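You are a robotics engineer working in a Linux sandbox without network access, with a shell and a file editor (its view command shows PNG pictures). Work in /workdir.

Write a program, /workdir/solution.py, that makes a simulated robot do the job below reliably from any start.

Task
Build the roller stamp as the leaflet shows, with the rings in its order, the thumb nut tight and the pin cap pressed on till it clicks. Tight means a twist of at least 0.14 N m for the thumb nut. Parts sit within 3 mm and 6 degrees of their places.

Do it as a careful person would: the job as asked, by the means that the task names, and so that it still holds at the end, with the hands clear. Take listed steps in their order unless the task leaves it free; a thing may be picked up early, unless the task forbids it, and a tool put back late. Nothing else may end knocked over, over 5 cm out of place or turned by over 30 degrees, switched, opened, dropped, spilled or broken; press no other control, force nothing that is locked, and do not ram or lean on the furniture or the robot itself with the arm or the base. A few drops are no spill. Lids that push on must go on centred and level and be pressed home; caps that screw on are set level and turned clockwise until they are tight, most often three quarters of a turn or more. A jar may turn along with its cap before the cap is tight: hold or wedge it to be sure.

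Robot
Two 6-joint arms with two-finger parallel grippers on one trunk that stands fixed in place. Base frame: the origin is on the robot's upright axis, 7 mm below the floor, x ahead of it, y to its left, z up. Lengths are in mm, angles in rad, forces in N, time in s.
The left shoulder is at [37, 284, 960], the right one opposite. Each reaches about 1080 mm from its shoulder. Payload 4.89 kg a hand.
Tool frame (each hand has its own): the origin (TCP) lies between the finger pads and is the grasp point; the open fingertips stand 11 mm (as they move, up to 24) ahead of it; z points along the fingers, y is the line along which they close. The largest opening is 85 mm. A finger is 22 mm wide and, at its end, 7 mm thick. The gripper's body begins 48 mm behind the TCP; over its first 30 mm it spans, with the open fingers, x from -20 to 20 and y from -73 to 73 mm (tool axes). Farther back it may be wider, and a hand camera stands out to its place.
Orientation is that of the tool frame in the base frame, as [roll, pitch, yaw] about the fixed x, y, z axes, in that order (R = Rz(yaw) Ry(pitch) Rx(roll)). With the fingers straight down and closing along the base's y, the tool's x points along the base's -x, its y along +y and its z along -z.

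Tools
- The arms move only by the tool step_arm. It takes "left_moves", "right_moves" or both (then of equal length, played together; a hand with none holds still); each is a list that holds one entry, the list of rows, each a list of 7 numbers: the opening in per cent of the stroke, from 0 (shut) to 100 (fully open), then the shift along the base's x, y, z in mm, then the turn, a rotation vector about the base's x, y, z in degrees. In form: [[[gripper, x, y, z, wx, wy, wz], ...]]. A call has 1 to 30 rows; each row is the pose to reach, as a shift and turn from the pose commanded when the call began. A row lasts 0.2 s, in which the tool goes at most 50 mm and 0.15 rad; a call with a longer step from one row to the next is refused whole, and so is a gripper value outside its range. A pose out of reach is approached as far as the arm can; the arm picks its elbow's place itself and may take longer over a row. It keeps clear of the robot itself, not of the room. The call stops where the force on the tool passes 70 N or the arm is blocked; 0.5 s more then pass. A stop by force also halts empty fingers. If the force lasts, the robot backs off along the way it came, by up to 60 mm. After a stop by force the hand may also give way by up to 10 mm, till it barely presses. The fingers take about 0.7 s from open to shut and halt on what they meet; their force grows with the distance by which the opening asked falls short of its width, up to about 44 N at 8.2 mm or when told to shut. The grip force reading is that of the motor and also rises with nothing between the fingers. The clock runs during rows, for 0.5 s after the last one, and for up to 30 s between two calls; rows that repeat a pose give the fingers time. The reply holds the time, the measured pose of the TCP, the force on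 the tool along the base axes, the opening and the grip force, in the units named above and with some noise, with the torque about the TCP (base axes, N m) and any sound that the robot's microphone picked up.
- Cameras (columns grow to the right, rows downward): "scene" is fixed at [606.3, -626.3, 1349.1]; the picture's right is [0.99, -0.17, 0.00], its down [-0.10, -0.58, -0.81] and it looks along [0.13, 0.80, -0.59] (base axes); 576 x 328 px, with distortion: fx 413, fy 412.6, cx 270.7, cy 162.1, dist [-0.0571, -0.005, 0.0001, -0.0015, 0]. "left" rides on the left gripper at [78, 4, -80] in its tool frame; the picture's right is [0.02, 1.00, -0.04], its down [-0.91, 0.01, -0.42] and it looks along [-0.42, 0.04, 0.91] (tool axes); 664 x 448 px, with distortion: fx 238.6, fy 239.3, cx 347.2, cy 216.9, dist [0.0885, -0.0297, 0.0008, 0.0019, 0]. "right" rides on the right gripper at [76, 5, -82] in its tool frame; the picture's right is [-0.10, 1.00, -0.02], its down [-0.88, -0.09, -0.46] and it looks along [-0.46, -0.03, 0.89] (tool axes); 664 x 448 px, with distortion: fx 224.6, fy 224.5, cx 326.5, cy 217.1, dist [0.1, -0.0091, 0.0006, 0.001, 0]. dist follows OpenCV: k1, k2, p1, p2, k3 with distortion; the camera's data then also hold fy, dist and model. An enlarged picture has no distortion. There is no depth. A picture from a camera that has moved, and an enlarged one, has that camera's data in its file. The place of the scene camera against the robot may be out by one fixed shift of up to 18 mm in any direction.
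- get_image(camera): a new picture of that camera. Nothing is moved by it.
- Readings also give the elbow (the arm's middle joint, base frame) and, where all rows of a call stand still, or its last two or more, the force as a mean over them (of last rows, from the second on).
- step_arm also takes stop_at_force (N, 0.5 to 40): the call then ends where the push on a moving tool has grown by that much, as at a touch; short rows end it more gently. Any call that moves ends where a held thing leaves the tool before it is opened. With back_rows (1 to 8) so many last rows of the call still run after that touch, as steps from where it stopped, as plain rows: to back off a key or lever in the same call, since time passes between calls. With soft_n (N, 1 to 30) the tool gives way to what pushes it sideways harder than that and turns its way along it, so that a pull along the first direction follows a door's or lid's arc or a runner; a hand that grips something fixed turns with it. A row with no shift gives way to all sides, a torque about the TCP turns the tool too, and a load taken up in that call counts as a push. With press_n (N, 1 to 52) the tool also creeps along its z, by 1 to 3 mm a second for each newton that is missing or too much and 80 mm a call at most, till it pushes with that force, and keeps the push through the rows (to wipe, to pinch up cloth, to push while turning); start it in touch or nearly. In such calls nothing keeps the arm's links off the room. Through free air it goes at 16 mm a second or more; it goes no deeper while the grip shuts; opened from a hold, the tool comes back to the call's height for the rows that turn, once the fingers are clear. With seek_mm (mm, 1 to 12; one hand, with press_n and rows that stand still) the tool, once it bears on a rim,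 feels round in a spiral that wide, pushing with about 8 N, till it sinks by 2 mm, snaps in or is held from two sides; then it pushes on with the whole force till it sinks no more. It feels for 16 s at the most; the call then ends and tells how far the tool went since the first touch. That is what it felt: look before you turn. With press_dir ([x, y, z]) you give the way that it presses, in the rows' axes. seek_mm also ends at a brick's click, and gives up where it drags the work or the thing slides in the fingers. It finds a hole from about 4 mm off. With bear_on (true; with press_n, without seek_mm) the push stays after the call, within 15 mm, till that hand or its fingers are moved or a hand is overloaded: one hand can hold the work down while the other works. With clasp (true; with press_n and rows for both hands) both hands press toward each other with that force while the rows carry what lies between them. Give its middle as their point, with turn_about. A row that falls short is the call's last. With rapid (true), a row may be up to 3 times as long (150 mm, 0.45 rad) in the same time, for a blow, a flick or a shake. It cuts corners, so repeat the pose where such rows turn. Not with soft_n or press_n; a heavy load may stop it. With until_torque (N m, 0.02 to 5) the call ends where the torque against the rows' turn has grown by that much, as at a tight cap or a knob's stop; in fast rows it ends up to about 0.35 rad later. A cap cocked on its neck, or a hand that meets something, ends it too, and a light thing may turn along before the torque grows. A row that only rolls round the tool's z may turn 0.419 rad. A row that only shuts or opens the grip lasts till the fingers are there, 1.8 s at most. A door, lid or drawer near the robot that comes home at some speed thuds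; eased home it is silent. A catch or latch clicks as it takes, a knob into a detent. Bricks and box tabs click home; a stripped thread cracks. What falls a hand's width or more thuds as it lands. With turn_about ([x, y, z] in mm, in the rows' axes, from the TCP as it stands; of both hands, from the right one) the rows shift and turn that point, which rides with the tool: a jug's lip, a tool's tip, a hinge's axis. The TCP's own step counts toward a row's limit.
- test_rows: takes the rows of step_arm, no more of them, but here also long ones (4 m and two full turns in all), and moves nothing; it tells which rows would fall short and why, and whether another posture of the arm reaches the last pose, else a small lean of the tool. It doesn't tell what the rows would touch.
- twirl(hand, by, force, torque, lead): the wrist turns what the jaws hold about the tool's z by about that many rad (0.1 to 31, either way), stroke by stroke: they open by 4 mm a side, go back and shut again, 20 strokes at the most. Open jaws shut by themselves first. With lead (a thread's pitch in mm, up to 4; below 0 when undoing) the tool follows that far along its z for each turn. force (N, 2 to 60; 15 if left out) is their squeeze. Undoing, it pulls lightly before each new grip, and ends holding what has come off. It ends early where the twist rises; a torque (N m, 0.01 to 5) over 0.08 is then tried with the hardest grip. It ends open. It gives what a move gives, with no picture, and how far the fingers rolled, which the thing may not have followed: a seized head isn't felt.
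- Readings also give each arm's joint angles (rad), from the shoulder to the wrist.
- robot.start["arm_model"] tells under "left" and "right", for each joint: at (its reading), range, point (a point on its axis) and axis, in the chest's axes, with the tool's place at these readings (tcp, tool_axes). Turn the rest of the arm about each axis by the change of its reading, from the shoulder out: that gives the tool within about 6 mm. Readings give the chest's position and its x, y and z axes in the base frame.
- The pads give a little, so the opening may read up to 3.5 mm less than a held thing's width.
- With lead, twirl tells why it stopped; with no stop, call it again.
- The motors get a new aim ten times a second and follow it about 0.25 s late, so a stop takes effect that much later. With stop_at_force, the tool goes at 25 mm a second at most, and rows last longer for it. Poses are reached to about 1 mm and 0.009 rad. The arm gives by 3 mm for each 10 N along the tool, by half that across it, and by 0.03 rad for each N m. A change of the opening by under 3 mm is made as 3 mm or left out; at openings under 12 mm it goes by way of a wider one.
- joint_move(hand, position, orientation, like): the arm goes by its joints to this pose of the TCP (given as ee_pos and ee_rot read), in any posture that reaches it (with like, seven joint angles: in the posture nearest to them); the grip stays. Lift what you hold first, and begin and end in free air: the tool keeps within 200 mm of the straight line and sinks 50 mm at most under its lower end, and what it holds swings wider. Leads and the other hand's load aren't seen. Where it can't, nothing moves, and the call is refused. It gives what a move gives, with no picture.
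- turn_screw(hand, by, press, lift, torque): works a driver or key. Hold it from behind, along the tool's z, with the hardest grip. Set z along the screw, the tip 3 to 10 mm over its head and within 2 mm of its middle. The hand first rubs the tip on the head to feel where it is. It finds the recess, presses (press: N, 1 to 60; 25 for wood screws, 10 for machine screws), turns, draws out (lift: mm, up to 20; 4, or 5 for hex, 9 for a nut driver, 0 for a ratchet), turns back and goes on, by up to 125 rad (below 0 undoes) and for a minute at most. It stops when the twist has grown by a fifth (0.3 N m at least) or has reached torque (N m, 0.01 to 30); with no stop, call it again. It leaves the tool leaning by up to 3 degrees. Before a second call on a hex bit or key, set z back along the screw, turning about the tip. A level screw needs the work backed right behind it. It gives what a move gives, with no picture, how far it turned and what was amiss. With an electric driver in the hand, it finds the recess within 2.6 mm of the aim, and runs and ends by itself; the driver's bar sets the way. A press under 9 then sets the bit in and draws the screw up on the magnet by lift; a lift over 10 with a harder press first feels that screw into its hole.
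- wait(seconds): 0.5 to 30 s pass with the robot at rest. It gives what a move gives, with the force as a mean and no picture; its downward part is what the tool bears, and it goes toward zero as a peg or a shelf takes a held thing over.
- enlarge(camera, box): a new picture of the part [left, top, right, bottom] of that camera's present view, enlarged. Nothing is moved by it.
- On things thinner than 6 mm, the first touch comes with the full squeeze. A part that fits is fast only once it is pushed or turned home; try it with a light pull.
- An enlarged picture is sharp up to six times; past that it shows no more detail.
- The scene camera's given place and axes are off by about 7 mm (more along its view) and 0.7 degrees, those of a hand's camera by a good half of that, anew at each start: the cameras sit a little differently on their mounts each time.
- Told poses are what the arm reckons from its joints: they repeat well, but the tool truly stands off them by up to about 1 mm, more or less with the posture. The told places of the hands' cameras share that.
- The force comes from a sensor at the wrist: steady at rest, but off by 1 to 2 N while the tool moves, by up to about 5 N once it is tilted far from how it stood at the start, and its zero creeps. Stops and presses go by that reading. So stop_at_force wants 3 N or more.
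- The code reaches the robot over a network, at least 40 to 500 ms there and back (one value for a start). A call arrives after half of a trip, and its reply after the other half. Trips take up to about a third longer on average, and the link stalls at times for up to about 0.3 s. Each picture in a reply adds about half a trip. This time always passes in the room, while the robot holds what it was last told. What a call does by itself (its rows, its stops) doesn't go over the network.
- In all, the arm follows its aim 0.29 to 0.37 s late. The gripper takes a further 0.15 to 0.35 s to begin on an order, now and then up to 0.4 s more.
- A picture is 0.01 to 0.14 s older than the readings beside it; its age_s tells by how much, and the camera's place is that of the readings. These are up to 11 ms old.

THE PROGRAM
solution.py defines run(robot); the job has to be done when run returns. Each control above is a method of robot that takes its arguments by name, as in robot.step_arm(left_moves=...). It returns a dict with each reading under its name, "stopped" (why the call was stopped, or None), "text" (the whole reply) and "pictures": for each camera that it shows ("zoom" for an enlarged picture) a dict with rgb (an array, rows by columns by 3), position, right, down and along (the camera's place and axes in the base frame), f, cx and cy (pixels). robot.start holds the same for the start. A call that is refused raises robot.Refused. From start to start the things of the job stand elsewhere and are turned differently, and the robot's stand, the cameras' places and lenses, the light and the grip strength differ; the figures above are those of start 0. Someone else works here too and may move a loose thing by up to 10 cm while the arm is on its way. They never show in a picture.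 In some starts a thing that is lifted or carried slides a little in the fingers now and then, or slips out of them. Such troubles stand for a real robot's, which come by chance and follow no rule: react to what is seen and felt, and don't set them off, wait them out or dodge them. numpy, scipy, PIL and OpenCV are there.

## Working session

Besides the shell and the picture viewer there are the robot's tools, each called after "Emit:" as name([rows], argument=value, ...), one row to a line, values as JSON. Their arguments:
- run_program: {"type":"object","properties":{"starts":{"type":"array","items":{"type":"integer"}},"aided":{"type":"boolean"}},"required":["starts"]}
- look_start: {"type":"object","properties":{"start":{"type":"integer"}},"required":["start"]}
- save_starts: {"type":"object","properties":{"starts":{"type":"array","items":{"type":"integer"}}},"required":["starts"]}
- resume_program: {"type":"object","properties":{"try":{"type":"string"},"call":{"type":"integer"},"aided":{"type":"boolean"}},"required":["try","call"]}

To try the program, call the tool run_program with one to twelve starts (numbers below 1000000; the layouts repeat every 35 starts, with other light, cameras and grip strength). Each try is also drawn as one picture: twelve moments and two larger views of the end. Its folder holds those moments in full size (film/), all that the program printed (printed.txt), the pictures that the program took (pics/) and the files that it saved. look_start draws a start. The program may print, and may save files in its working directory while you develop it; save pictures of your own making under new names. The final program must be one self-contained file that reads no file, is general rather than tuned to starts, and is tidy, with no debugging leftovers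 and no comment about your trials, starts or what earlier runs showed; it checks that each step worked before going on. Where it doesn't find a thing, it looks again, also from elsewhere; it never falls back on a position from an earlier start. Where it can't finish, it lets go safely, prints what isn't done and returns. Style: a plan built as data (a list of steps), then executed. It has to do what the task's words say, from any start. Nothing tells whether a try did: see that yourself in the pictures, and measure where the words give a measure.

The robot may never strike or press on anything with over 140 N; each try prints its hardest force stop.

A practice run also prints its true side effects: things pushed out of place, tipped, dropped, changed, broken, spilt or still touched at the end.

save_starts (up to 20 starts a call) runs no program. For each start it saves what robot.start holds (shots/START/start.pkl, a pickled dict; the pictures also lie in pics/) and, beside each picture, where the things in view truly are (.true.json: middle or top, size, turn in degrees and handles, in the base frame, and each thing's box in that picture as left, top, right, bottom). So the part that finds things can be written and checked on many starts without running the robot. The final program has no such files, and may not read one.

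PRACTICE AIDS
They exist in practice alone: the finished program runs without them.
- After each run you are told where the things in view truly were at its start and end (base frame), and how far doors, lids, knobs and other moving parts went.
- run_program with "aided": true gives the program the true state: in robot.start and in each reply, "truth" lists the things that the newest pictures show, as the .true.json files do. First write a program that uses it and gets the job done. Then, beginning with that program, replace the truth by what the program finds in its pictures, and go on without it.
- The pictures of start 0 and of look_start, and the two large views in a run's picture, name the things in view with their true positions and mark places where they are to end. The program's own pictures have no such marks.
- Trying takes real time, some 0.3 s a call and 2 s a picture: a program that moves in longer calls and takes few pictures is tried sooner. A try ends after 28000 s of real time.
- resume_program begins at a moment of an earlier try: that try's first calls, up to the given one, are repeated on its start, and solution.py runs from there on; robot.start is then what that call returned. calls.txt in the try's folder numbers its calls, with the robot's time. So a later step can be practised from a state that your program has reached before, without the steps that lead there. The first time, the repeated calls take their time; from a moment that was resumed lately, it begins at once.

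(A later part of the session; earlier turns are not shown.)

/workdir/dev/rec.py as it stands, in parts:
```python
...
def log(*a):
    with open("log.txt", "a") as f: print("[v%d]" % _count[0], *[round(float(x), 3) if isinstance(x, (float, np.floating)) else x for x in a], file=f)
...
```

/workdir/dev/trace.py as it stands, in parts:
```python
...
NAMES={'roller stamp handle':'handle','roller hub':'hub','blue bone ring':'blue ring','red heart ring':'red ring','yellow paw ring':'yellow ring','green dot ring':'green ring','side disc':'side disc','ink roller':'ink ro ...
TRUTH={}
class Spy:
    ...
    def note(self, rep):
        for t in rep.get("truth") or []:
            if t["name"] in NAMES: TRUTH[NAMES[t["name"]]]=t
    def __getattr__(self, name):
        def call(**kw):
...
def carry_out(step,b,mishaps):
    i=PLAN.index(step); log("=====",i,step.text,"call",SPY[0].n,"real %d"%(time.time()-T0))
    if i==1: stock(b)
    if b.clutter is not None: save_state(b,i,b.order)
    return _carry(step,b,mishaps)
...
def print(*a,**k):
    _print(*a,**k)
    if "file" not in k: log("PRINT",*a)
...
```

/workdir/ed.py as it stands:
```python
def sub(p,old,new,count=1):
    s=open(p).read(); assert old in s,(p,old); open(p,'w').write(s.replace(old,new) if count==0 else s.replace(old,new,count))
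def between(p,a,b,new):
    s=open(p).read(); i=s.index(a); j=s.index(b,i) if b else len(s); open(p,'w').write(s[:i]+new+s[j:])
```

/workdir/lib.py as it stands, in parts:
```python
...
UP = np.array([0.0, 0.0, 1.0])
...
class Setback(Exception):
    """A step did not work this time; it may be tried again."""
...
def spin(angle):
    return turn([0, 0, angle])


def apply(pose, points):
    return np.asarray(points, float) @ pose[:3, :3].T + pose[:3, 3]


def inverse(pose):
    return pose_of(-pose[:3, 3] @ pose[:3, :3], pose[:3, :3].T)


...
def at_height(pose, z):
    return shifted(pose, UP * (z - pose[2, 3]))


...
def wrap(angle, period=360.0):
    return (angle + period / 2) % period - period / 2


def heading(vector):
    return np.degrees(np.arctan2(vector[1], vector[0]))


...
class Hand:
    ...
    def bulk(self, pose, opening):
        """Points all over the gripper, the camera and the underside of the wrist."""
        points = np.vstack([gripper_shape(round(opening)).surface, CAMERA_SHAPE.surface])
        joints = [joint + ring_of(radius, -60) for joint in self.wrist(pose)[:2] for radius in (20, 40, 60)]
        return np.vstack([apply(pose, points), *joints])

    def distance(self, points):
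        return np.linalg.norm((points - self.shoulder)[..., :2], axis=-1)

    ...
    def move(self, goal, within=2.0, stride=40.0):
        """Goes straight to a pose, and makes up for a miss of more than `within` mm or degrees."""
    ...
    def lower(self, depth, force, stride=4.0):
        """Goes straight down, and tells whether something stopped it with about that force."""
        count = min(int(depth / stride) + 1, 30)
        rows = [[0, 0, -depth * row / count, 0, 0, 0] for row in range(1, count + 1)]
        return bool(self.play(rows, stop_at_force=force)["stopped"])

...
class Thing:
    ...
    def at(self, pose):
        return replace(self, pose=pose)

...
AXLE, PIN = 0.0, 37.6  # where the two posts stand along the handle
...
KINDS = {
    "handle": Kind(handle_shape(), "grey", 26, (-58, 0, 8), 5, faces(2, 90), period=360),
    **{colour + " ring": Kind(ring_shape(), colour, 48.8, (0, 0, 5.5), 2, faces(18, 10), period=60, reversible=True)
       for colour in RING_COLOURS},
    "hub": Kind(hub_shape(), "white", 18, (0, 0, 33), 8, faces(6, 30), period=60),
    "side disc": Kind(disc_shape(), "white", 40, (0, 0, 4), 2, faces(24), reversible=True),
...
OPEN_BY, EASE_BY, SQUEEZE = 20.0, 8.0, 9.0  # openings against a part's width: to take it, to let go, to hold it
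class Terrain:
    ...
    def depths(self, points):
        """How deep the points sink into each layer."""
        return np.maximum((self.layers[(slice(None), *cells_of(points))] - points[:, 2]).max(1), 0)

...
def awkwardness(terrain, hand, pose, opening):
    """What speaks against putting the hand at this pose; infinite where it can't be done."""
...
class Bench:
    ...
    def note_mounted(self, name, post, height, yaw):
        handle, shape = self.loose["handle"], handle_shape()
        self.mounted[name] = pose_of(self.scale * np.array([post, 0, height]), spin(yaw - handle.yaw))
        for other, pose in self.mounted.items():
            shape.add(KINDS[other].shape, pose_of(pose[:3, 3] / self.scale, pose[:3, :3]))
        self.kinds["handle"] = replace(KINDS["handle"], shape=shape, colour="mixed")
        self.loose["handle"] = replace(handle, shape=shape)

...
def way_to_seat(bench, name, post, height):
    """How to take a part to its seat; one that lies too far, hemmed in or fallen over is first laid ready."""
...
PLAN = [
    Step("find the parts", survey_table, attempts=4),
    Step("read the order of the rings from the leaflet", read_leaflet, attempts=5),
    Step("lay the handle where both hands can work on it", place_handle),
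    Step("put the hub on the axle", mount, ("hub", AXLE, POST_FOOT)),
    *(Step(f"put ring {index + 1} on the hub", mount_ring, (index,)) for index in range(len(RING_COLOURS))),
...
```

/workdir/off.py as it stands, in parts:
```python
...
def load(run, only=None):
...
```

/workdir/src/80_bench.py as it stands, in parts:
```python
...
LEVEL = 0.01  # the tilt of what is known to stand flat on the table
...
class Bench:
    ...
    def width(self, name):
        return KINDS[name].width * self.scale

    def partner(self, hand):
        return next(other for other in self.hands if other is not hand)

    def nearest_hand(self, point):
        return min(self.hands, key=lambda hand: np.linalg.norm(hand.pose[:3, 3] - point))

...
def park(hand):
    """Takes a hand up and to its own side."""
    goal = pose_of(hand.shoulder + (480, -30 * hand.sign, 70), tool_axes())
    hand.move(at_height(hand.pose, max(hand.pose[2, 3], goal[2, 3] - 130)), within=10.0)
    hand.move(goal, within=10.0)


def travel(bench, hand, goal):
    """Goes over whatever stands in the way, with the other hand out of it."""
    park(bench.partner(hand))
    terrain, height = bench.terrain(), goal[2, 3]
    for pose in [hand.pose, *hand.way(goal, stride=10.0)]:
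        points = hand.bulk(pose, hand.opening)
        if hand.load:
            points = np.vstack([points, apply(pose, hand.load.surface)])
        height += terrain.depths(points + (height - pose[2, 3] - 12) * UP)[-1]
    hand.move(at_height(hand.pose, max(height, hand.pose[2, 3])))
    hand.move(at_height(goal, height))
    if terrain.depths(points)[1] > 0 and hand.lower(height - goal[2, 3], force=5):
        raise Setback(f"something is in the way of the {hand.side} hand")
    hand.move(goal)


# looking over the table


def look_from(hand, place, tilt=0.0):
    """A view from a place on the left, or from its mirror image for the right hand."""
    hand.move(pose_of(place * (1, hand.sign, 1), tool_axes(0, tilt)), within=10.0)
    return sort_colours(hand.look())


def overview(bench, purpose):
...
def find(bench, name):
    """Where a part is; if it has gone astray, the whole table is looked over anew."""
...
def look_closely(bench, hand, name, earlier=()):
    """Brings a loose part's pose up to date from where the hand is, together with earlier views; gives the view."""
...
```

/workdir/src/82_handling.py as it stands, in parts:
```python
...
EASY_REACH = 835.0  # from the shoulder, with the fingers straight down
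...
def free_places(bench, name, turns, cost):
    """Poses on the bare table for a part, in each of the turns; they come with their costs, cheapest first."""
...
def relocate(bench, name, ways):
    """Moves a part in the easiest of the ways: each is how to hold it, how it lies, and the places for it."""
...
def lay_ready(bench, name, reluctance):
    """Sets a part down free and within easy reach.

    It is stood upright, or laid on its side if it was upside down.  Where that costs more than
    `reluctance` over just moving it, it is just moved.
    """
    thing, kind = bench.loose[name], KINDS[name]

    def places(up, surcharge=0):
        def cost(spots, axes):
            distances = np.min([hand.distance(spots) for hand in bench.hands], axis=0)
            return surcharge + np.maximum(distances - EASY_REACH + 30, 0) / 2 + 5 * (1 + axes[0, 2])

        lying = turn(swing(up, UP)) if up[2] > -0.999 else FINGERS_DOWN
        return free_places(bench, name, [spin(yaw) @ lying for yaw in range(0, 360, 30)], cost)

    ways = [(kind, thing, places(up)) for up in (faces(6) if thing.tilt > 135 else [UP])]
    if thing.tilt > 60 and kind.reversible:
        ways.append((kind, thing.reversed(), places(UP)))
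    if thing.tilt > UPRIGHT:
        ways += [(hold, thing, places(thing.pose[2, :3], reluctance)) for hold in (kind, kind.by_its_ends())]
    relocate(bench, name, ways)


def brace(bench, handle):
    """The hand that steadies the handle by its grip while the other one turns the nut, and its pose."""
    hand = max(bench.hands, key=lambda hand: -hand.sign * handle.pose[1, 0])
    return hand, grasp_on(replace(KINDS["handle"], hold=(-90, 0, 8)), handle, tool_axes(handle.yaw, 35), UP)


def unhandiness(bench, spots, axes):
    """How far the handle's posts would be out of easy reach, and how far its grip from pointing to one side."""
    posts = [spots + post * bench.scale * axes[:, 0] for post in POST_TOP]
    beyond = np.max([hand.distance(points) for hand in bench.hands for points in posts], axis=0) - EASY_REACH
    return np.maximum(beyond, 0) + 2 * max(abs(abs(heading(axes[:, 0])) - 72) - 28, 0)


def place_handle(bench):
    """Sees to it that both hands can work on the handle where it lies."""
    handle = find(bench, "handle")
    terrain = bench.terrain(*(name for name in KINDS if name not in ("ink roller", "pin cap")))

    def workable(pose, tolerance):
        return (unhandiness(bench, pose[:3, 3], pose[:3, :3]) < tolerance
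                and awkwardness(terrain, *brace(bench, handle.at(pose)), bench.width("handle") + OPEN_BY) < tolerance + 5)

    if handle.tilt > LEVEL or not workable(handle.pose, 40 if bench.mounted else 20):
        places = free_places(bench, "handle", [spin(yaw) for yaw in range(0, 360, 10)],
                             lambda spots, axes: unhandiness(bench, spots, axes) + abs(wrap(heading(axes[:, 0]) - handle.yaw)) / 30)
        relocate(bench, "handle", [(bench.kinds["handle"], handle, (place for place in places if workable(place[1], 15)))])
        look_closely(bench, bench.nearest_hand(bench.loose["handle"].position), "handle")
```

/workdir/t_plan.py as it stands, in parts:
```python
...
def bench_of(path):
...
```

```bash
cd /workdir && python - <<'EOF'
from ed import *
between('src/80_bench.py','def travel(','# looking over the table','''def travel(bench, hand, goal):
    """Goes over whatever stands in the way, with the other hand out of it; a load is carried low as far as it can be."""
    def go(pose, height):
        hand.move(at_height(hand.pose, max(height, hand.pose[2, 3])))
        hand.move(at_height(pose, height), stride=25.0 if hand.load else 40.0)

    park(bench.partner(hand))
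    terrain, way = bench.terrain(), [hand.pose, *hand.way(goal, stride=10.0)]
    heights = np.full(len(way), min(hand.pose[2, 3] + 18, goal[2, 3]))
    for index, pose in enumerate(way):
        points = hand.bulk(pose, hand.opening)
        if hand.load:
            points = np.vstack([points, apply(pose, hand.load.surface)])
        heights[index:] += terrain.depths(points + (heights[index] - pose[2, 3] - 12) * UP)[-1]
    top = max(heights[-1], goal[2, 3])
    last_low = np.argmax((top - heights) * np.arange(len(way)))
    if hand.load and last_low:
        go(way[last_low], heights[last_low])
    go(goal, top)
    if terrain.depths(points)[1] > 0 and hand.lower(top - goal[2, 3], force=5):
        raise Setback(f"something is in the way of the {hand.side} hand")
    hand.move(goal)


''')
sub('src/82_handling.py','''            distances = np.min([hand.distance(spots) for hand in bench.hands], axis=0)
            return surcharge + np.maximum(distances - EASY_REACH + 30, 0) / 2 + 5 * (1 + axes[0, 2])
''','''            nearer, farther = np.sort([hand.distance(spots) - EASY_REACH for hand in bench.hands], axis=0)
            return surcharge + np.maximum(nearer + 30, 0) / 2 + np.maximum(90 - farther, 0) / 5 + 5 * (1 + axes[0, 2])
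''')
sub('src/82_handling.py','"""Sets a part down free and within easy reach.','"""Sets a part down free, within easy reach, and to one side of where both hands work.')
between('src/82_handling.py','def place_handle(',None,'''def place_handle(bench):
    """Sees to it that both hands can work on the handle where it lies; parts that leave it no room are moved first."""
    handle = find(bench, "handle")

    def workable(pose, tolerance):
        terrain = bench.terrain(*(name for name in KINDS if name not in ("ink roller", "pin cap")))
        return (unhandiness(bench, pose[:3, 3], pose[:3, :3]) < tolerance
                and awkwardness(terrain, *brace(bench, handle.at(pose)), bench.width("handle") + OPEN_BY) < tolerance + 5)

    def cost(spots, axes):
        return unhandiness(bench, spots, axes) + abs(wrap(heading(axes[:, 0]) - handle.yaw)) / 30

    def places():
        free = free_places(bench, "handle", [spin(yaw) for yaw in range(0, 360, 10)], cost)
        return (place for place in free if workable(place[1], 15))

    if handle.tilt < LEVEL and workable(handle.pose, 40 if bench.mounted else 20):
        return
    remoteness = {name: max(hand.distance(thing.position) for hand in bench.hands) for name, thing in bench.loose.items()}
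    for name in sorted(remoteness, key=remoteness.get)[:5]:
        if name != "handle" and not any(places()):
            lay_ready(bench, name, reluctance=0)
    relocate(bench, "handle", [(bench.kinds["handle"], handle, places())])
    look_closely(bench, bench.nearest_hand(bench.loose["handle"].position), "handle")
''')
sub('dev/trace.py','''            if t["name"] in NAMES: TRUTH[NAMES[t["name"]]]=t
''','''            n=NAMES.get(t["name"],t["name"])
            if n in TRUTH and "centre" in t and "left_ee_pos" in rep and np.linalg.norm(np.subtract(t["centre"],TRUTH[n]["centre"]))>6 and (not B or not B[0].taken or B[0].taken[0]!=n) and n not in B[0].mounted:
                log("MOVED",n,TRUTH[n]["centre"],t["centre"],"call",self.n,"hand at %d"%min(np.linalg.norm(np.subtract(rep[s+"_ee_pos"],TRUTH[n]["centre"])) for s in ("left","right")))
            TRUTH[n]=t
''')
sub('dev/trace.py','TRUTH={}','TRUTH={}; B=[]')
sub('dev/trace.py','i=PLAN.index(step);','B[:]=[b]; i=PLAN.index(step);')
EOF
./build.sh dev/rec.py dev/trace.py; cat t_plan.py; grep -n "left_ee_pos" dev/trace.py | head; python - <<'EOF'
import pickle
d=pickle.load(open('shots/0/start.pkl','rb')); print(d.keys())
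EOF
grep -c . runs/029_start154/log.txt; grep -E 'look_closely handle|=====' runs/029_start154/log.txt | sed -E 's/.*TRUE (\[[^]]*\]).*yaw (.*)/\1 \2/; s/.*===== ([0-9]+).*/#\1/' | uniq | tr '\n' ' '
```

```text
from off import *
import sys,time
def bench_of(path):
    d=pickle.load(open(path,'rb'))
    def fake(h,robot,side):
        h.__dict__.update([x for x in d["hands"] if x["side"]==side][0]); l=Lens.__new__(Lens); l.__dict__.update(h.lens); h.lens=l; h.load=None; h.pose=pose_of(h.shoulder+(480,0,70),tool_axes())
    Hand.__init__=fake; b=Bench(None)
    b.table,b.scale,b.clutter,b.top=d["table"],d["scale"],d["clutter"],d["top"]
    b.loose={n:Thing(KINDS[n].shape,p,b.scale) for n,p in d["loose"].items()}
    for n,p in d["mounted"].items(): b.note_mounted(n,p[0,3]/b.scale,p[2,3]/b.scale,heading(p[:3,0])+b.loose["handle"].yaw)
    b.order=d['extra']
    return b
def desc(p): return f"{p[:3,3].round()} yaw {heading(p[:3,0]):.0f} z {p[:3,2].round(2)}"
def pick(b,name,t):
    b.t=t; t.hand.load=t.thing.at(inverse(t.grasp)@t.thing.pose); terrain=b.terrain(name)
    print('    ',t.hand.side,'w',t.kind.width,'cost %.0f'%t.cost,'depth %.1f'%(fingertip(t.kind.width*b.scale)-t.hand.load.world(t.kind.hold)[2]),'awk %.0f %.0f'%(awkwardness(terrain,t.hand,t.grasp,t.kind.width*b.scale+OPEN_BY),awkwardness(terrain,t.hand,t.release,t.kind.width*b.scale+EASE_BY)),desc(t.grasp),'->',desc(t.release))
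def put(b,hand,name,release):
    t=b.t; b.loose[name]=t.thing.at(release@inverse(t.grasp)@t.thing.pose)
lib.pick_up=pick; lib.put_down=put
if __name__=='__main__':
    b=bench_of(sys.argv[1]); rng=np.random.default_rng(0)
    for name in sys.argv[2:]:
      first=b.loose[name]
      for k in range(8):
        tilt=[90,90,103,180][k%4]
        axes=spin(rng.uniform(0,360))@turn([tilt,0,0])@spin(rng.uniform(0,360))
        t=first.centred(first.middle,axes); b.loose[name]=t=t.at(shifted(t.pose,(b.table-t.corners[:,2].min())*UP))
        print(name,desc(t.pose)); t0=time.time()
        try: way_to_seat(b,name,AXLE,8); print('    ok %.1fs'%(time.time()-t0))
        except Setback as e: print('    FAIL',e)
      b.loose[name]=first
12:            if n in TRUTH and "centre" in t and "left_ee_pos" in rep and np.linalg.norm(np.subtract(t["centre"],TRUTH[n]["centre"]))>6 and (not B or not B[0].taken or B[0].taken[0]!=n) and n not in B[0].mounted:
22:            if 'left_ee_pos' in rep: self.last=rep
dict_keys(['stopped', 'text', 't', 'left_ee_pos', 'left_ee_rot', 'left_contact_force', 'left_wrist_torque', 'left_gripper_width', 'left_finger_force', 'left_joint angles', 'left_elbow', 'right_ee_pos', 'right_ee_rot', 'right_contact_force', 'right_wrist_torque', 'right_gripper_width', 'right_finger_force', 'right_joint angles', 'right_elbow', 'chest position', 'chest axes', 'pictures', 'arm_model'])
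502
#0 #1 #2 [748.    -0.06] -90.0 [749.25  30.67] -50.0 #3 [749.25  30.67] -50.0 #4 [749.25  30.67] -50.0 [750.69  31.05] -49.0 #5 [750.69  31.05] -49.0 #6 [750.69  31.05] -49.0 #7 [750.69  31.05] -49.0 [750.69  30.05] -49.0 #8 [750.69  30.05] -49.0 #9 [750.69  30.05] -49.0 [749.69  30.05] -49.0 #10 [749.69  30.05] -49.0 [749.25  29.67] -50.0 #11 [749.69  31.05] -49.0 [749.69  30.05] -49.0 #12 [749.69  30.05] -49.0 #13 [749.69  30.05] -49.0 [750.12  30.43] -48.0 #14 
```

```bash
cd /workdir && cat > t_all.py <<'EOF'
from t_plan import *
lib.look_closely=lambda *a:None
def pick(b,name,t):
    b.t=t; t.hand.load=t.thing.at(inverse(t.grasp)@t.thing.pose); p=(t.release@t.hand.load.pose)
    print(f'| {name} c{t.cost:.0f} ->({p[0,3]:.0f},{p[1,3]:.0f})'+(f' yaw {heading(p[:3,0]):.0f}' if name=='handle' else ''),end=' ')
lib.pick_up=pick
for r in sys.argv[1:]:
    b=bench_of(r+'/state_2.pkl'); print(r[9:],end=' '); t0=time.time()
    try:
        place_handle(b); costs=[]
        for name,post,h in [('hub',AXLE,8)]+[(c+' ring',AXLE,11.5+11*i) for i,c in enumerate(b.order)]+[('side disc',AXLE,56),('thumb nut',AXLE,70.5),('ink roller',PIN,8),('pin cap',PIN,59)]:
            t=way_to_seat(b,name,post,h); costs.append(int(t.cost)); del b.loose[name]; b.note_mounted(name,post,min(h,64.5),0)
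            if name=='thumb nut': place_handle(b)
        print(costs,'%.0fs'%(time.time()-t0),flush=True)
    except Setback as e: print('FAIL',e)
EOF
(python t_all.py runs/029* > a.txt &  python t_all.py runs/02[78]* > b.txt; wait); cat a.txt b.txt
```

```text
start152 | side disc c17 ->(765,-180) | handle c39 ->(705,-15) yaw -90 | green ring c21 ->(840,-225) | ink roller c27 ->(810,-135) | pin cap c23 ->(840,-225) [6, 1, 1, 1, 1, 0, 0, 14, 2] 17s
start154 | handle c14 ->(750,30) yaw -50 | yellow ring c24 ->(795,-135) | ink roller c17 ->(840,-225) | pin cap c24 ->(720,240) [6, 1, 1, 1, 0, 2, 0, 14, 7] 6s
start155 | handle c19 ->(750,-30) yaw 100 | red ring c28 ->(825,-210) [5, 2, 1, 3, 2, 1, 6, 14, 2] 4s
start156 | handle c50 ->(705,0) yaw -100 [6, 2, 1, 4, 1, 0, 1, 32, 8] 4s
start158 | handle c16 ->(750,15) yaw 100 | side disc c26 ->(810,-150) [6, 2, 1, 3, 2, 1, 0, 31, 4] 5s
start159 | handle c26 ->(660,-120) yaw 90 | pin cap c22 ->(810,120) [5, 3, 0, 1, 1, 1, 0, 14, 3] 4s
start160 | handle c12 ->(705,-75) yaw -100 | yellow ring c19 ->(795,150) | ink roller c24 ->(810,-135) | pin cap c20 ->(810,-135) [5, 3, 1, 1, 1, 0, 1, 14, 2] 7s
start162 | handle c12 ->(750,15) yaw -60 | thumb nut c20 ->(810,-135) [6, 4, 1, 0, 1, 1, 0, 14, 4] 4s
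start163 | handle c10 ->(750,-15) yaw -100 | yellow ring c21 ->(810,-120) [7, 1, 1, 1, 1, 0, 0, 16, 3] 5s
start165 | handle c24 ->(735,30) yaw 90 | hub c23 ->(825,165) | red ring c21 ->(810,120) | blue ring c18 ->(810,-135) | thumb nut c26 ->(810,-135) [5, 1, 1, 1, 1, 0, 0, 14, 5] 13s
start1 | handle c31 ->(705,75) yaw 90 | hub c23 ->(840,-225) [5, 2, 2, 1, 1, 2, 1, 14, 2] 7s
start13 | handle c23 ->(675,-60) yaw 90 | hub c20 ->(810,-165) [5, 3, 3, 1, 2, 1, 0, 14, 2] 4s
start24 | handle c13 ->(720,-30) yaw 80 [5, 1, 1, 0, 2, 0, 0, 15, 2] 5s
start8 | handle c26 ->(660,-120) yaw 100 [6, 1, 1, 1, 1, 1, 0, 34, 3] 5s
start140 | handle c11 ->(750,45) yaw -90 | pin cap c19 ->(810,135) [7, 2, 1, 1, 1, 2, 0, 30, 4] 6s
start143 | handle c20 ->(750,15) yaw -70 | hub c23 ->(750,240) | side disc c33 ->(840,-270) | ink roller c19 ->(810,-135) [5, 2, 1, 3, 1, 1, 0, 13, 3] 7s
start144 | handle c10 ->(750,30) yaw -80 | green ring c18 ->(810,-135) [5, 3, 2, 1, 1, 0, 0, 15, 2] 6s
start146 | handle c15 ->(675,-90) yaw -80 | thumb nut c21 ->(810,-135) [5, 1, 1, 0, 1, 2, 0, 15, 2] 5s
start147 | handle c11 ->(705,-45) yaw -60 | yellow ring c22 ->(810,-135) [5, 1, 3, 0, 0, 0, 0, 12, 3] 4s
start149 | handle c11 ->(750,45) yaw -70 | hub c20 ->(810,-135) | red ring c20 ->(780,210) [6, 1, 0, 0, 1, 0, 1, 15, 2] 5s
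start150 | handle c22 ->(765,-30) yaw 90 | green ring c19 ->(825,-195) | thumb nut c23 ->(825,-180) [7, 1, 1, 3, 1, 0, 0, 14, 4] 6s
start151 | handle c31 ->(630,135) yaw -60 | yellow ring c19 ->(810,-135) [5, 3, 0, 1, 0, 0, 0, 12, 14] 5s
```

Emit:
run_program(starts=[152,155,166,167,168,170,171,172,174], aided=true)

```text
start 152: the program ran to its end; ended at 803 s after 455 calls; force stops 0; side effects: none; picture: runs/030_start152/film.png
truly, at the start (base frame, mm): roller stamp handle middle [864.0, -120.0, 779.0], turned -103.0 degrees; roller hub middle [893.0, -301.0, 765.0], turned 11.0 degrees; blue bone ring middle [745.0, 127.0, 745.0], turned -15.0 degrees; green dot ring middle [934.0, -204.0, 745.0], turned -56.0 degrees; yellow paw ring middle [745.0, -86.0, 745.0], turned -105.0 degrees; red heart ring middle [806.0, -382.0, 745.0], turned -84.0 degrees; side disc middle [733.0, -6.0, 744.0], turned -92.0 degrees; ink roller middle [971.0, -12.0, 766.0], turned 130.0 degrees; thumb nut middle [819.0, -291.0, 747.0], turned 107.0 degrees; pin cap middle [983.0, -158.0, 747.0], turned 160.0 degrees; battery lamp middle [802.0, 186.0, 776.0], turned -91.0 degrees; red kennel layer middle [783.0, 431.0, 786.0], turned -89.0 degrees; green grass layer middle [813.0, 432.0, 786.0], turned -89.0 degrees; light box case middle [931.0, 284.0, 787.0], turned -94.0 degrees; light box lid middle [939.0, 126.0, 755.0], turned -94.0 degrees; teal tree layer middle [843.0, 433.0, 786.0], turned -89.0 degrees
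truly, at the end (base frame, mm): roller stamp handle middle [703.0, 19.0, 779.0], turned -89.0 degrees; roller hub middle [703.0, -13.0, 773.0], turned 1.0 degrees; blue bone ring middle [704.0, -13.0, 758.0], turned -119.0 degrees; green dot ring middle [704.0, -13.0, 769.0], turned 1.0 degrees; yellow paw ring middle [703.0, -13.0, 781.0], turned 1.0 degrees; red heart ring middle [703.0, -13.0, 793.0], turned 1.0 degrees; side disc middle [703.0, -13.0, 803.0], turned -69.0 degrees; ink roller middle [704.0, -53.0, 774.0], turned -156.0 degrees; thumb nut middle [703.0, -13.0, 816.0], turned -60.0 degrees; pin cap middle [704.0, -53.0, 809.0], turned -119.0 degrees; red kennel layer middle [783.0, 431.0, 786.0], turned -89.0 degrees; green grass layer middle [813.0, 432.0, 786.0], turned -89.0 degrees; teal tree layer middle [843.0, 433.0, 786.0], turned -89.0 degrees; white diffuser middle [873.0, 433.0, 786.0], turned -89.0 degrees; battery lamp middle [802.0, 186.0, 776.0], turned -91.0 degrees; brown dog layer middle [903.0, 434.0, 786.0], turned -89.0 degrees
The thumb nut took a twist of 0.22 N m.
The roller stamp is built, with its rings in the order blue, green, yellow, red.

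start 155: the program ran to its end; ended at 997 s after 569 calls; force stops 0; side effects: none; picture: runs/030_start155/film.png
truly, at the start (base frame, mm): roller stamp handle middle [832.0, -150.0, 783.0], turned 176.0 degrees; roller hub middle [645.0, -291.0, 769.0], turned -90.0 degrees; blue bone ring middle [637.0, -84.0, 749.0], turned 30.0 degrees; red heart ring middle [944.0, -2.0, 749.0], turned -47.0 degrees; yellow paw ring middle [846.0, -31.0, 749.0], turned -161.0 degrees; green dot ring middle [722.0, 76.0, 749.0], turned -124.0 degrees; side disc middle [825.0, -315.0, 747.0], turned -162.0 degrees; ink roller middle [711.0, -235.0, 770.0], turned 73.0 degrees; thumb nut middle [766.0, 138.0, 750.0], turned -120.0 degrees; pin cap middle [692.0, -61.0, 750.0], turned -3.0 degrees; battery lamp middle [770.0, 216.0, 777.0], turned -73.0 degrees; yellow baby t-shirt middle [783.0, -552.0, 765.0], its own corners (two of the hem, then the upper outer ends) [[750.0, -596.0, 744.0], [727.0, -533.0, 744.0], [760.0, -501.0, 744.0], [840.0, -638.0, 744.0]], the middle of its top edge [779.0, -523.0, 773.0], 28% lying open; light box lid middle [876.0, 135.0, 757.0], turned -92.0 degrees
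truly, at the end (base frame, mm): roller stamp handle middle [755.0, -63.0, 783.0], turned 100.0 degrees; blue bone ring middle [749.0, -30.0, 762.0], turned 120.0 degrees; red heart ring middle [749.0, -30.0, 773.0], turned 0.0 degrees; yellow paw ring middle [749.0, -31.0, 785.0], turned 119.0 degrees; green dot ring middle [749.0, -31.0, 797.0], turned 179.0 degrees; side disc middle [750.0, -30.0, 807.0], turned -87.0 degrees; ink roller middle [742.0, 10.0, 778.0], turned 163.0 degrees; thumb nut middle [749.0, -30.0, 820.0], turned -175.0 degrees; pin cap middle [742.0, 10.0, 813.0], turned 62.0 degrees; red kennel layer middle [785.0, 474.0, 787.0], turned -97.0 degrees; green grass layer middle [812.0, 470.0, 787.0], turned -97.0 degrees; battery lamp middle [770.0, 216.0, 777.0], turned -73.0 degrees; yellow baby t-shirt middle [783.0, -552.0, 765.0], its own corners (two of the hem, then the upper outer ends) [[750.0, -596.0, 744.0], [727.0, -533.0, 744.0], [760.0, -501.0, 744.0], [840.0, -638.0, 744.0]], the middle of its top edge [779.0, -523.0, 773.0], 28% lying open; teal tree layer middle [840.0, 467.0, 787.0], turned -97.0 degrees; white diffuser middle [868.0, 464.0, 787.0], turned -97.0 degrees; brown dog layer middle [896.0, 460.0, 787.0], turned -97.0 degrees
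Setback in the step 'put ring 1 on the hub': the right hand was stopped: stopped in row 2 (right hand): the held thing left the tool; the commanded pose is now the measured one.
Setback in the step 'put ring 3 on the hub': the yellow ring is no longer where it was.
The thumb nut took a twist of 0.20 N m.
The roller stamp is built, with its rings in the order blue, red, yellow, green.

start 166: the program ran to its end; ended at 842 s after 443 calls; force stops 0; side effects: none; picture: runs/030_start166/film.png
truly, at the start (base frame, mm): roller stamp handle middle [778.0, -256.0, 776.0], turned 148.0 degrees; roller hub middle [882.0, 11.0, 762.0], turned 129.0 degrees; red heart ring middle [721.0, 130.0, 743.0], turned 71.0 degrees; green dot ring middle [793.0, 116.0, 743.0], turned -153.0 degrees; yellow paw ring middle [676.0, -5.0, 743.0], turned -172.0 degrees; blue bone ring middle [689.0, -71.0, 743.0], turned 109.0 degrees; side disc middle [846.0, -115.0, 742.0], turned 126.0 degrees; ink roller middle [665.0, -134.0, 763.0], turned -79.0 degrees; thumb nut middle [795.0, 39.0, 745.0], turned -45.0 degrees; pin cap middle [883.0, 147.0, 745.0], turned -3.0 degrees; yellow baby t-shirt middle [822.0, -420.0, 760.0], its own corners (two of the hem, then the upper outer ends) [[796.0, -468.0, 739.0], [764.0, -408.0, 739.0], [791.0, -373.0, 739.0], [891.0, -497.0, 739.0]], the middle of its top edge [814.0, -391.0, 768.0], 28% lying open; battery lamp middle [623.0, 310.0, 773.0], turned -53.0 degrees; light box lid middle [760.0, 283.0, 753.0], turned -82.0 degrees
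truly, at the end (base frame, mm): roller stamp handle middle [753.0, -47.0, 776.0], turned 98.0 degrees; roller hub middle [748.0, -16.0, 770.0], turned 134.0 degrees; red heart ring middle [748.0, -15.0, 755.0], turned 14.0 degrees; green dot ring middle [748.0, -16.0, 766.0], turned 134.0 degrees; yellow paw ring middle [748.0, -16.0, 778.0], turned 134.0 degrees; blue bone ring middle [748.0, -15.0, 789.0], turned 134.0 degrees; side disc middle [748.0, -16.0, 798.0], turned 178.0 degrees; ink roller middle [743.0, 22.0, 771.0], turned 4.0 degrees; thumb nut middle [748.0, -16.0, 810.0], turned -163.0 degrees; pin cap middle [743.0, 22.0, 804.0], turned -80.0 degrees; battery lamp middle [623.0, 310.0, 773.0], turned -53.0 degrees; red kennel layer middle [686.0, 572.0, 783.0], turned -79.0 degrees; light box case middle [773.0, 441.0, 784.0], turned -78.0 degrees; light box lid middle [760.0, 283.0, 753.0], turned -82.0 degrees; yellow baby t-shirt middle [822.0, -420.0, 760.0], its own corners (two of the hem, then the upper outer ends) [[796.0, -468.0, 739.0], [764.0, -408.0, 739.0], [791.0, -373.0, 739.0], [891.0, -497.0, 739.0]], the middle of its top edge [814.0, -391.0, 768.0], 28% lying open; panel rack middle [785.0, 591.0, 747.0], turned -79.0 degrees
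Setback in the step 'put the hub on the axle': the hub is no longer where it was.
Setback in the step 'set the thumb nut on the thread': the right hand was stopped: stopped in row 1 (right hand): the held thing left the tool; the commanded pose is now the measured one.
The thumb nut took a twist of 0.25 N m.
The roller stamp is built, with its rings in the order red, green, yellow, blue.

start 167: the program ran to its end; ended at 701 s after 398 calls; force stops 0; side effects: none; picture: runs/030_start167/film.png
truly, at the start (base frame, mm): roller stamp handle middle [820.0, 87.0, 773.0], turned -69.0 degrees; roller hub middle [727.0, 94.0, 759.0], turned 83.0 degrees; blue bone ring middle [764.0, -69.0, 741.0], turned 168.0 degrees; red heart ring middle [707.0, 180.0, 741.0], turned -6.0 degrees; yellow paw ring middle [933.0, 55.0, 741.0], turned 168.0 degrees; green dot ring middle [840.0, -81.0, 741.0], turned 167.0 degrees; side disc middle [677.0, -62.0, 739.0], turned -86.0 degrees; ink roller middle [635.0, 135.0, 760.0], turned -11.0 degrees; thumb nut middle [647.0, 24.0, 742.0], turned 3.0 degrees; pin cap middle [672.0, 271.0, 742.0], turned -22.0 degrees; yellow baby t-shirt middle [867.0, -344.0, 757.0], its own corners (two of the hem, then the upper outer ends) [[844.0, -394.0, 737.0], [808.0, -337.0, 737.0], [833.0, -300.0, 736.0], [941.0, -416.0, 736.0]], the middle of its top edge [856.0, -316.0, 765.0], 28% lying open; battery lamp middle [683.0, 345.0, 771.0], turned -70.0 degrees
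truly, at the end (base frame, mm): roller stamp handle middle [694.0, 28.0, 773.0], turned -69.0 degrees; blue bone ring middle [705.0, 0.0, 753.0], turned -90.0 degrees; red heart ring middle [705.0, 0.0, 763.0], turned -90.0 degrees; yellow paw ring middle [705.0, 0.0, 774.0], turned 150.0 degrees; green dot ring middle [705.0, 0.0, 785.0], turned -90.0 degrees; side disc middle [706.0, 0.0, 795.0], turned -56.0 degrees; ink roller middle [718.0, -36.0, 768.0], turned -71.0 degrees; thumb nut middle [705.0, 0.0, 807.0], turned -8.0 degrees; pin cap middle [718.0, -36.0, 800.0], turned -127.0 degrees; battery lamp middle [683.0, 345.0, 771.0], turned -70.0 degrees; light box lid middle [793.0, 347.0, 750.0], turned -82.0 degrees; light box case middle [809.0, 527.0, 781.0], turned -60.0 degrees; yellow baby t-shirt middle [867.0, -344.0, 757.0], its own corners (two of the hem, then the upper outer ends) [[844.0, -394.0, 737.0], [808.0, -337.0, 737.0], [833.0, -300.0, 736.0], [941.0, -416.0, 736.0]], the middle of its top edge [856.0, -316.0, 765.0], 28% lying open
The thumb nut took a twist of 0.28 N m.
The roller stamp is built, with its rings in the order blue, red, yellow, green.

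start 168: the program ran to its end; ended at 1067 s after 561 calls; force stops 0; side effects: none; picture: runs/030_start168/film.png
truly, at the start (base frame, mm): roller stamp handle middle [725.0, -268.0, 777.0], turned 178.0 degrees; roller hub middle [726.0, -167.0, 764.0], turned 157.0 degrees; blue bone ring middle [702.0, -73.0, 745.0], turned -96.0 degrees; red heart ring middle [773.0, -48.0, 745.0], turned 129.0 degrees; yellow paw ring middle [631.0, 77.0, 745.0], turned 9.0 degrees; green dot ring middle [731.0, 16.0, 745.0], turned -116.0 degrees; side disc middle [635.0, -86.0, 743.0], turned 118.0 degrees; ink roller middle [688.0, 116.0, 765.0], turned 56.0 degrees; thumb nut middle [889.0, -149.0, 746.0], turned 11.0 degrees; pin cap middle [883.0, 28.0, 746.0], turned -29.0 degrees; battery lamp middle [640.0, 212.0, 774.0], turned -101.0 degrees; yellow baby t-shirt middle [811.0, -525.0, 761.0], its own corners (two of the hem, then the upper outer ends) [[784.0, -573.0, 741.0], [753.0, -513.0, 741.0], [781.0, -477.0, 740.0], [878.0, -603.0, 740.0]], the middle of its top edge [803.0, -496.0, 769.0], 28% lying open; light box lid middle [818.0, 128.0, 754.0], turned -120.0 degrees
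truly, at the end (base frame, mm): roller stamp handle middle [635.0, -212.0, 777.0], turned 99.0 degrees; blue bone ring middle [630.0, -181.0, 757.0], turned -103.0 degrees; red heart ring middle [630.0, -181.0, 768.0], turned 137.0 degrees; yellow paw ring middle [630.0, -181.0, 779.0], turned 76.0 degrees; green dot ring middle [630.0, -181.0, 791.0], turned -44.0 degrees; side disc middle [630.0, -181.0, 800.0], turned 136.0 degrees; ink roller middle [625.0, -143.0, 773.0], turned -54.0 degrees; thumb nut middle [630.0, -181.0, 813.0], turned 65.0 degrees; pin cap middle [624.0, -143.0, 806.0], turned 33.0 degrees; white diffuser middle [705.0, 498.0, 784.0], turned -90.0 degrees; battery lamp middle [640.0, 212.0, 774.0], turned -101.0 degrees; light box case middle [749.0, 335.0, 785.0], turned -108.0 degrees; brown dog layer middle [734.0, 498.0, 784.0], turned -90.0 degrees; clear pane middle [763.0, 498.0, 784.0], turned -90.0 degrees; panel rack middle [720.0, 498.0, 749.0], turned -90.0 degrees; yellow fence layer middle [791.0, 498.0, 784.0], turned -90.0 degrees
Setback in the step 'put ring 1 on the hub': the part slipped out of the fingers.
Setback in the step 'put ring 1 on the hub': the right hand was stopped: stopped in row 6 (right hand): the held thing left the tool; the commanded pose is now the measured one.
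The thumb nut took a twist of 0.21 N m.
Setback in the step 'put the ink roller on the pin': the left hand was stopped: stopped in row 10 (left hand): the held thing left the tool; the commanded pose is now the measured one.
The roller stamp is built, with its rings in the order blue, red, yellow, green.

start 170: the program ran to its end; ended at 776 s after 411 calls; force stops 0; side effects: none; picture: runs/030_start170/film.png
truly, at the start (base frame, mm): roller stamp handle middle [771.0, -92.0, 775.0], turned 6.0 degrees; roller hub middle [777.0, 259.0, 762.0], turned 103.0 degrees; red heart ring middle [899.0, 92.0, 744.0], turned 39.0 degrees; green dot ring middle [711.0, 221.0, 744.0], turned 129.0 degrees; yellow paw ring middle [774.0, 102.0, 744.0], turned -159.0 degrees; blue bone ring middle [911.0, 276.0, 744.0], turned 129.0 degrees; side disc middle [909.0, 163.0, 742.0], turned 90.0 degrees; ink roller middle [806.0, -32.0, 763.0], turned 39.0 degrees; thumb nut middle [841.0, 127.0, 745.0], turned -158.0 degrees; pin cap middle [664.0, 315.0, 745.0], turned 30.0 degrees; battery lamp middle [708.0, 354.0, 775.0], turned -36.0 degrees; yellow baby t-shirt middle [880.0, -302.0, 761.0], its own corners (two of the hem, then the upper outer ends) [[858.0, -352.0, 740.0], [821.0, -296.0, 740.0], [846.0, -258.0, 739.0], [955.0, -373.0, 740.0]], the middle of its top edge [869.0, -274.0, 768.0], 28% lying open; light box lid middle [856.0, 397.0, 754.0], turned -81.0 degrees; light box case middle [736.0, 552.0, 786.0], turned -78.0 degrees
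truly, at the end (base frame, mm): roller stamp handle middle [710.0, -87.0, 775.0], turned 67.0 degrees; roller hub middle [722.0, -60.0, 769.0], turned 28.0 degrees; red heart ring middle [722.0, -60.0, 755.0], turned -91.0 degrees; green dot ring middle [722.0, -60.0, 766.0], turned 29.0 degrees; yellow paw ring middle [722.0, -60.0, 776.0], turned -91.0 degrees; blue bone ring middle [722.0, -60.0, 787.0], turned 29.0 degrees; side disc middle [722.0, -60.0, 796.0], turned 128.0 degrees; ink roller middle [736.0, -27.0, 770.0], turned 97.0 degrees; thumb nut middle [722.0, -60.0, 808.0], turned 0.0 degrees; pin cap middle [736.0, -27.0, 802.0], turned -105.0 degrees; battery lamp middle [708.0, 354.0, 775.0], turned -36.0 degrees; light box case middle [736.0, 552.0, 786.0], turned -78.0 degrees; light box lid middle [856.0, 397.0, 754.0], turned -81.0 degrees; white diffuser middle [711.0, 700.0, 785.0], turned -74.0 degrees; yellow baby t-shirt middle [880.0, -302.0, 761.0], its own corners (two of the hem, then the upper outer ends) [[858.0, -352.0, 740.0], [821.0, -296.0, 740.0], [846.0, -258.0, 739.0], [955.0, -373.0, 740.0]], the middle of its top edge [869.0, -274.0, 768.0], 28% lying open
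The thumb nut took a twist of 0.24 N m.
The roller stamp is built, with its rings in the order red, green, yellow, blue.

start 171: the program ran to its end; ended at 792 s after 421 calls; force stops 0; side effects: none; picture: runs/030_start171/film.png
truly, at the start (base frame, mm): roller stamp handle middle [895.0, 95.0, 776.0], turned -68.0 degrees; roller hub middle [715.0, -154.0, 764.0], turned -92.0 degrees; blue bone ring middle [881.0, -148.0, 746.0], turned 174.0 degrees; red heart ring middle [781.0, 78.0, 746.0], turned 91.0 degrees; yellow paw ring middle [801.0, -226.0, 746.0], turned -159.0 degrees; green dot ring middle [711.0, 202.0, 746.0], turned -93.0 degrees; side disc middle [784.0, -18.0, 745.0], turned -128.0 degrees; ink roller middle [945.0, -32.0, 765.0], turned -117.0 degrees; thumb nut middle [770.0, -68.0, 748.0], turned -77.0 degrees; pin cap middle [796.0, 235.0, 748.0], turned 166.0 degrees; battery lamp middle [698.0, 332.0, 777.0], turned -95.0 degrees; light box lid middle [896.0, 299.0, 756.0], turned -71.0 degrees; light box case middle [853.0, 467.0, 787.0], turned -106.0 degrees; yellow baby t-shirt middle [858.0, -400.0, 764.0], its own corners (two of the hem, then the upper outer ends) [[830.0, -447.0, 743.0], [801.0, -386.0, 743.0], [830.0, -352.0, 742.0], [923.0, -480.0, 742.0]], the middle of its top edge [851.0, -371.0, 771.0], 28% lying open
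truly, at the end (base frame, mm): roller stamp handle middle [700.0, 58.0, 776.0], turned -79.0 degrees; blue bone ring middle [706.0, 29.0, 758.0], turned -90.0 degrees; red heart ring middle [706.0, 30.0, 768.0], turned 30.0 degrees; yellow paw ring middle [705.0, 29.0, 778.0], turned -90.0 degrees; green dot ring middle [705.0, 29.0, 788.0], turned -150.0 degrees; side disc middle [705.0, 30.0, 797.0], turned -99.0 degrees; ink roller middle [711.0, -4.0, 772.0], turned -45.0 degrees; thumb nut middle [705.0, 30.0, 808.0], turned 21.0 degrees; pin cap middle [712.0, -4.0, 802.0], turned 77.0 degrees; light box case middle [853.0, 467.0, 787.0], turned -106.0 degrees; yellow baby t-shirt middle [858.0, -400.0, 764.0], its own corners (two of the hem, then the upper outer ends) [[830.0, -447.0, 743.0], [801.0, -386.0, 743.0], [830.0, -352.0, 742.0], [923.0, -480.0, 742.0]], the middle of its top edge [851.0, -371.0, 771.0], 28% lying open
The thumb nut took a twist of 0.22 N m.
The roller stamp is built, with its rings in the order blue, red, yellow, green.

start 172: the program ran to its end; ended at 772 s after 411 calls; force stops 0; side effects: none; picture: runs/030_start172/film.png
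truly, at the start (base frame, mm): roller stamp handle middle [808.0, -39.0, 790.0], turned -80.0 degrees; roller hub middle [743.0, -104.0, 775.0], turned -167.0 degrees; green dot ring middle [904.0, 41.0, 755.0], turned -96.0 degrees; red heart ring middle [713.0, -287.0, 755.0], turned -16.0 degrees; yellow paw ring middle [703.0, 162.0, 755.0], turned -79.0 degrees; blue bone ring middle [681.0, -35.0, 755.0], turned 81.0 degrees; side disc middle [828.0, -163.0, 753.0], turned -67.0 degrees; ink roller middle [901.0, -288.0, 776.0], turned 43.0 degrees; thumb nut middle [648.0, 151.0, 757.0], turned -174.0 degrees; pin cap middle [891.0, 126.0, 757.0], turned -168.0 degrees; battery lamp middle [733.0, 256.0, 784.0], turned -86.0 degrees; light box case middle [818.0, 388.0, 795.0], turned -85.0 degrees; white diffuser middle [740.0, 523.0, 794.0], turned -87.0 degrees; green grass layer middle [683.0, 519.0, 794.0], turned -87.0 degrees; teal tree layer middle [711.0, 521.0, 794.0], turned -87.0 degrees; red kennel layer middle [655.0, 518.0, 794.0], turned -87.0 degrees
truly, at the end (base frame, mm): roller stamp handle middle [728.0, 38.0, 790.0], turned -49.0 degrees; green dot ring middle [750.0, 13.0, 768.0], turned -44.0 degrees; red heart ring middle [750.0, 13.0, 780.0], turned -44.0 degrees; yellow paw ring middle [751.0, 13.0, 792.0], turned -104.0 degrees; blue bone ring middle [751.0, 13.0, 804.0], turned 76.0 degrees; side disc middle [750.0, 13.0, 814.0], turned -82.0 degrees; ink roller middle [777.0, -17.0, 785.0], turned -17.0 degrees; thumb nut middle [750.0, 13.0, 827.0], turned -88.0 degrees; pin cap middle [777.0, -18.0, 820.0], turned 175.0 degrees; red kennel layer middle [655.0, 518.0, 794.0], turned -87.0 degrees; green grass layer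 middle [683.0, 519.0, 794.0], turned -87.0 degrees; teal tree layer middle [711.0, 521.0, 794.0], turned -87.0 degrees; white diffuser middle [740.0, 523.0, 794.0], turned -87.0 degrees; battery lamp middle [733.0, 256.0, 784.0], turned -86.0 degrees; brown dog layer middle [768.0, 524.0, 794.0], turned -87.0 degrees; panel rack middle [754.0, 523.0, 759.0], turned -87.0 degrees
The thumb nut took a twist of 0.21 N m.
The roller stamp is built, with its rings in the order green, red, yellow, blue.

start 174: the program ran to its end; ended at 949 s after 449 calls; force stops 0; side effects: none; picture: runs/030_start174/film.png
truly, at the start (base frame, mm): roller stamp handle middle [833.0, 33.0, 779.0], turned 86.0 degrees; roller hub middle [689.0, -170.0, 765.0], turned -9.0 degrees; red heart ring middle [895.0, -209.0, 746.0], turned 44.0 degrees; green dot ring middle [676.0, -89.0, 746.0], turned 107.0 degrees; yellow paw ring middle [705.0, 80.0, 746.0], turned 72.0 degrees; blue bone ring middle [811.0, -162.0, 746.0], turned 2.0 degrees; side disc middle [885.0, -108.0, 744.0], turned 45.0 degrees; ink roller middle [930.0, 43.0, 766.0], turned -176.0 degrees; thumb nut middle [752.0, -137.0, 747.0], turned 40.0 degrees; pin cap middle [733.0, 1.0, 747.0], turned -59.0 degrees; battery lamp middle [716.0, 291.0, 776.0], turned -113.0 degrees
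truly, at the end (base frame, mm): roller stamp handle middle [630.0, -182.0, 779.0], turned 90.0 degrees; red heart ring middle [629.0, -150.0, 758.0], turned 119.0 degrees; green dot ring middle [629.0, -150.0, 770.0], turned 179.0 degrees; yellow paw ring middle [629.0, -150.0, 781.0], turned -1.0 degrees; blue bone ring middle [630.0, -150.0, 793.0], turned 59.0 degrees; side disc middle [630.0, -150.0, 803.0], turned 88.0 degrees; ink roller middle [630.0, -111.0, 774.0], turned 111.0 degrees; thumb nut middle [630.0, -150.0, 815.0], turned 121.0 degrees; pin cap middle [630.0, -110.0, 808.0], turned -121.0 degrees; battery lamp middle [716.0, 291.0, 776.0], turned -113.0 degrees; yellow baby t-shirt middle [785.0, -485.0, 762.0], its own corners (two of the hem, then the upper outer ends) [[752.0, -529.0, 741.0], [729.0, -466.0, 741.0], [761.0, -434.0, 741.0], [842.0, -571.0, 741.0]], the middle of its top edge [781.0, -456.0, 770.0], 28% lying open; red kennel layer middle [776.0, 539.0, 785.0], turned -99.0 degrees; green grass layer middle [805.0, 535.0, 785.0], turned -99.0 degrees; teal tree layer middle [833.0, 530.0, 785.0], turned -99.0 degrees; white diffuser middle [862.0, 526.0, 785.0], turned -99.0 degrees; light box case middle [902.0, 374.0, 786.0], turned -96.0 degrees
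The thumb nut took a twist of 0.20 N m.
The roller stamp is built, with its rings in the order red, green, yellow, blue.
```

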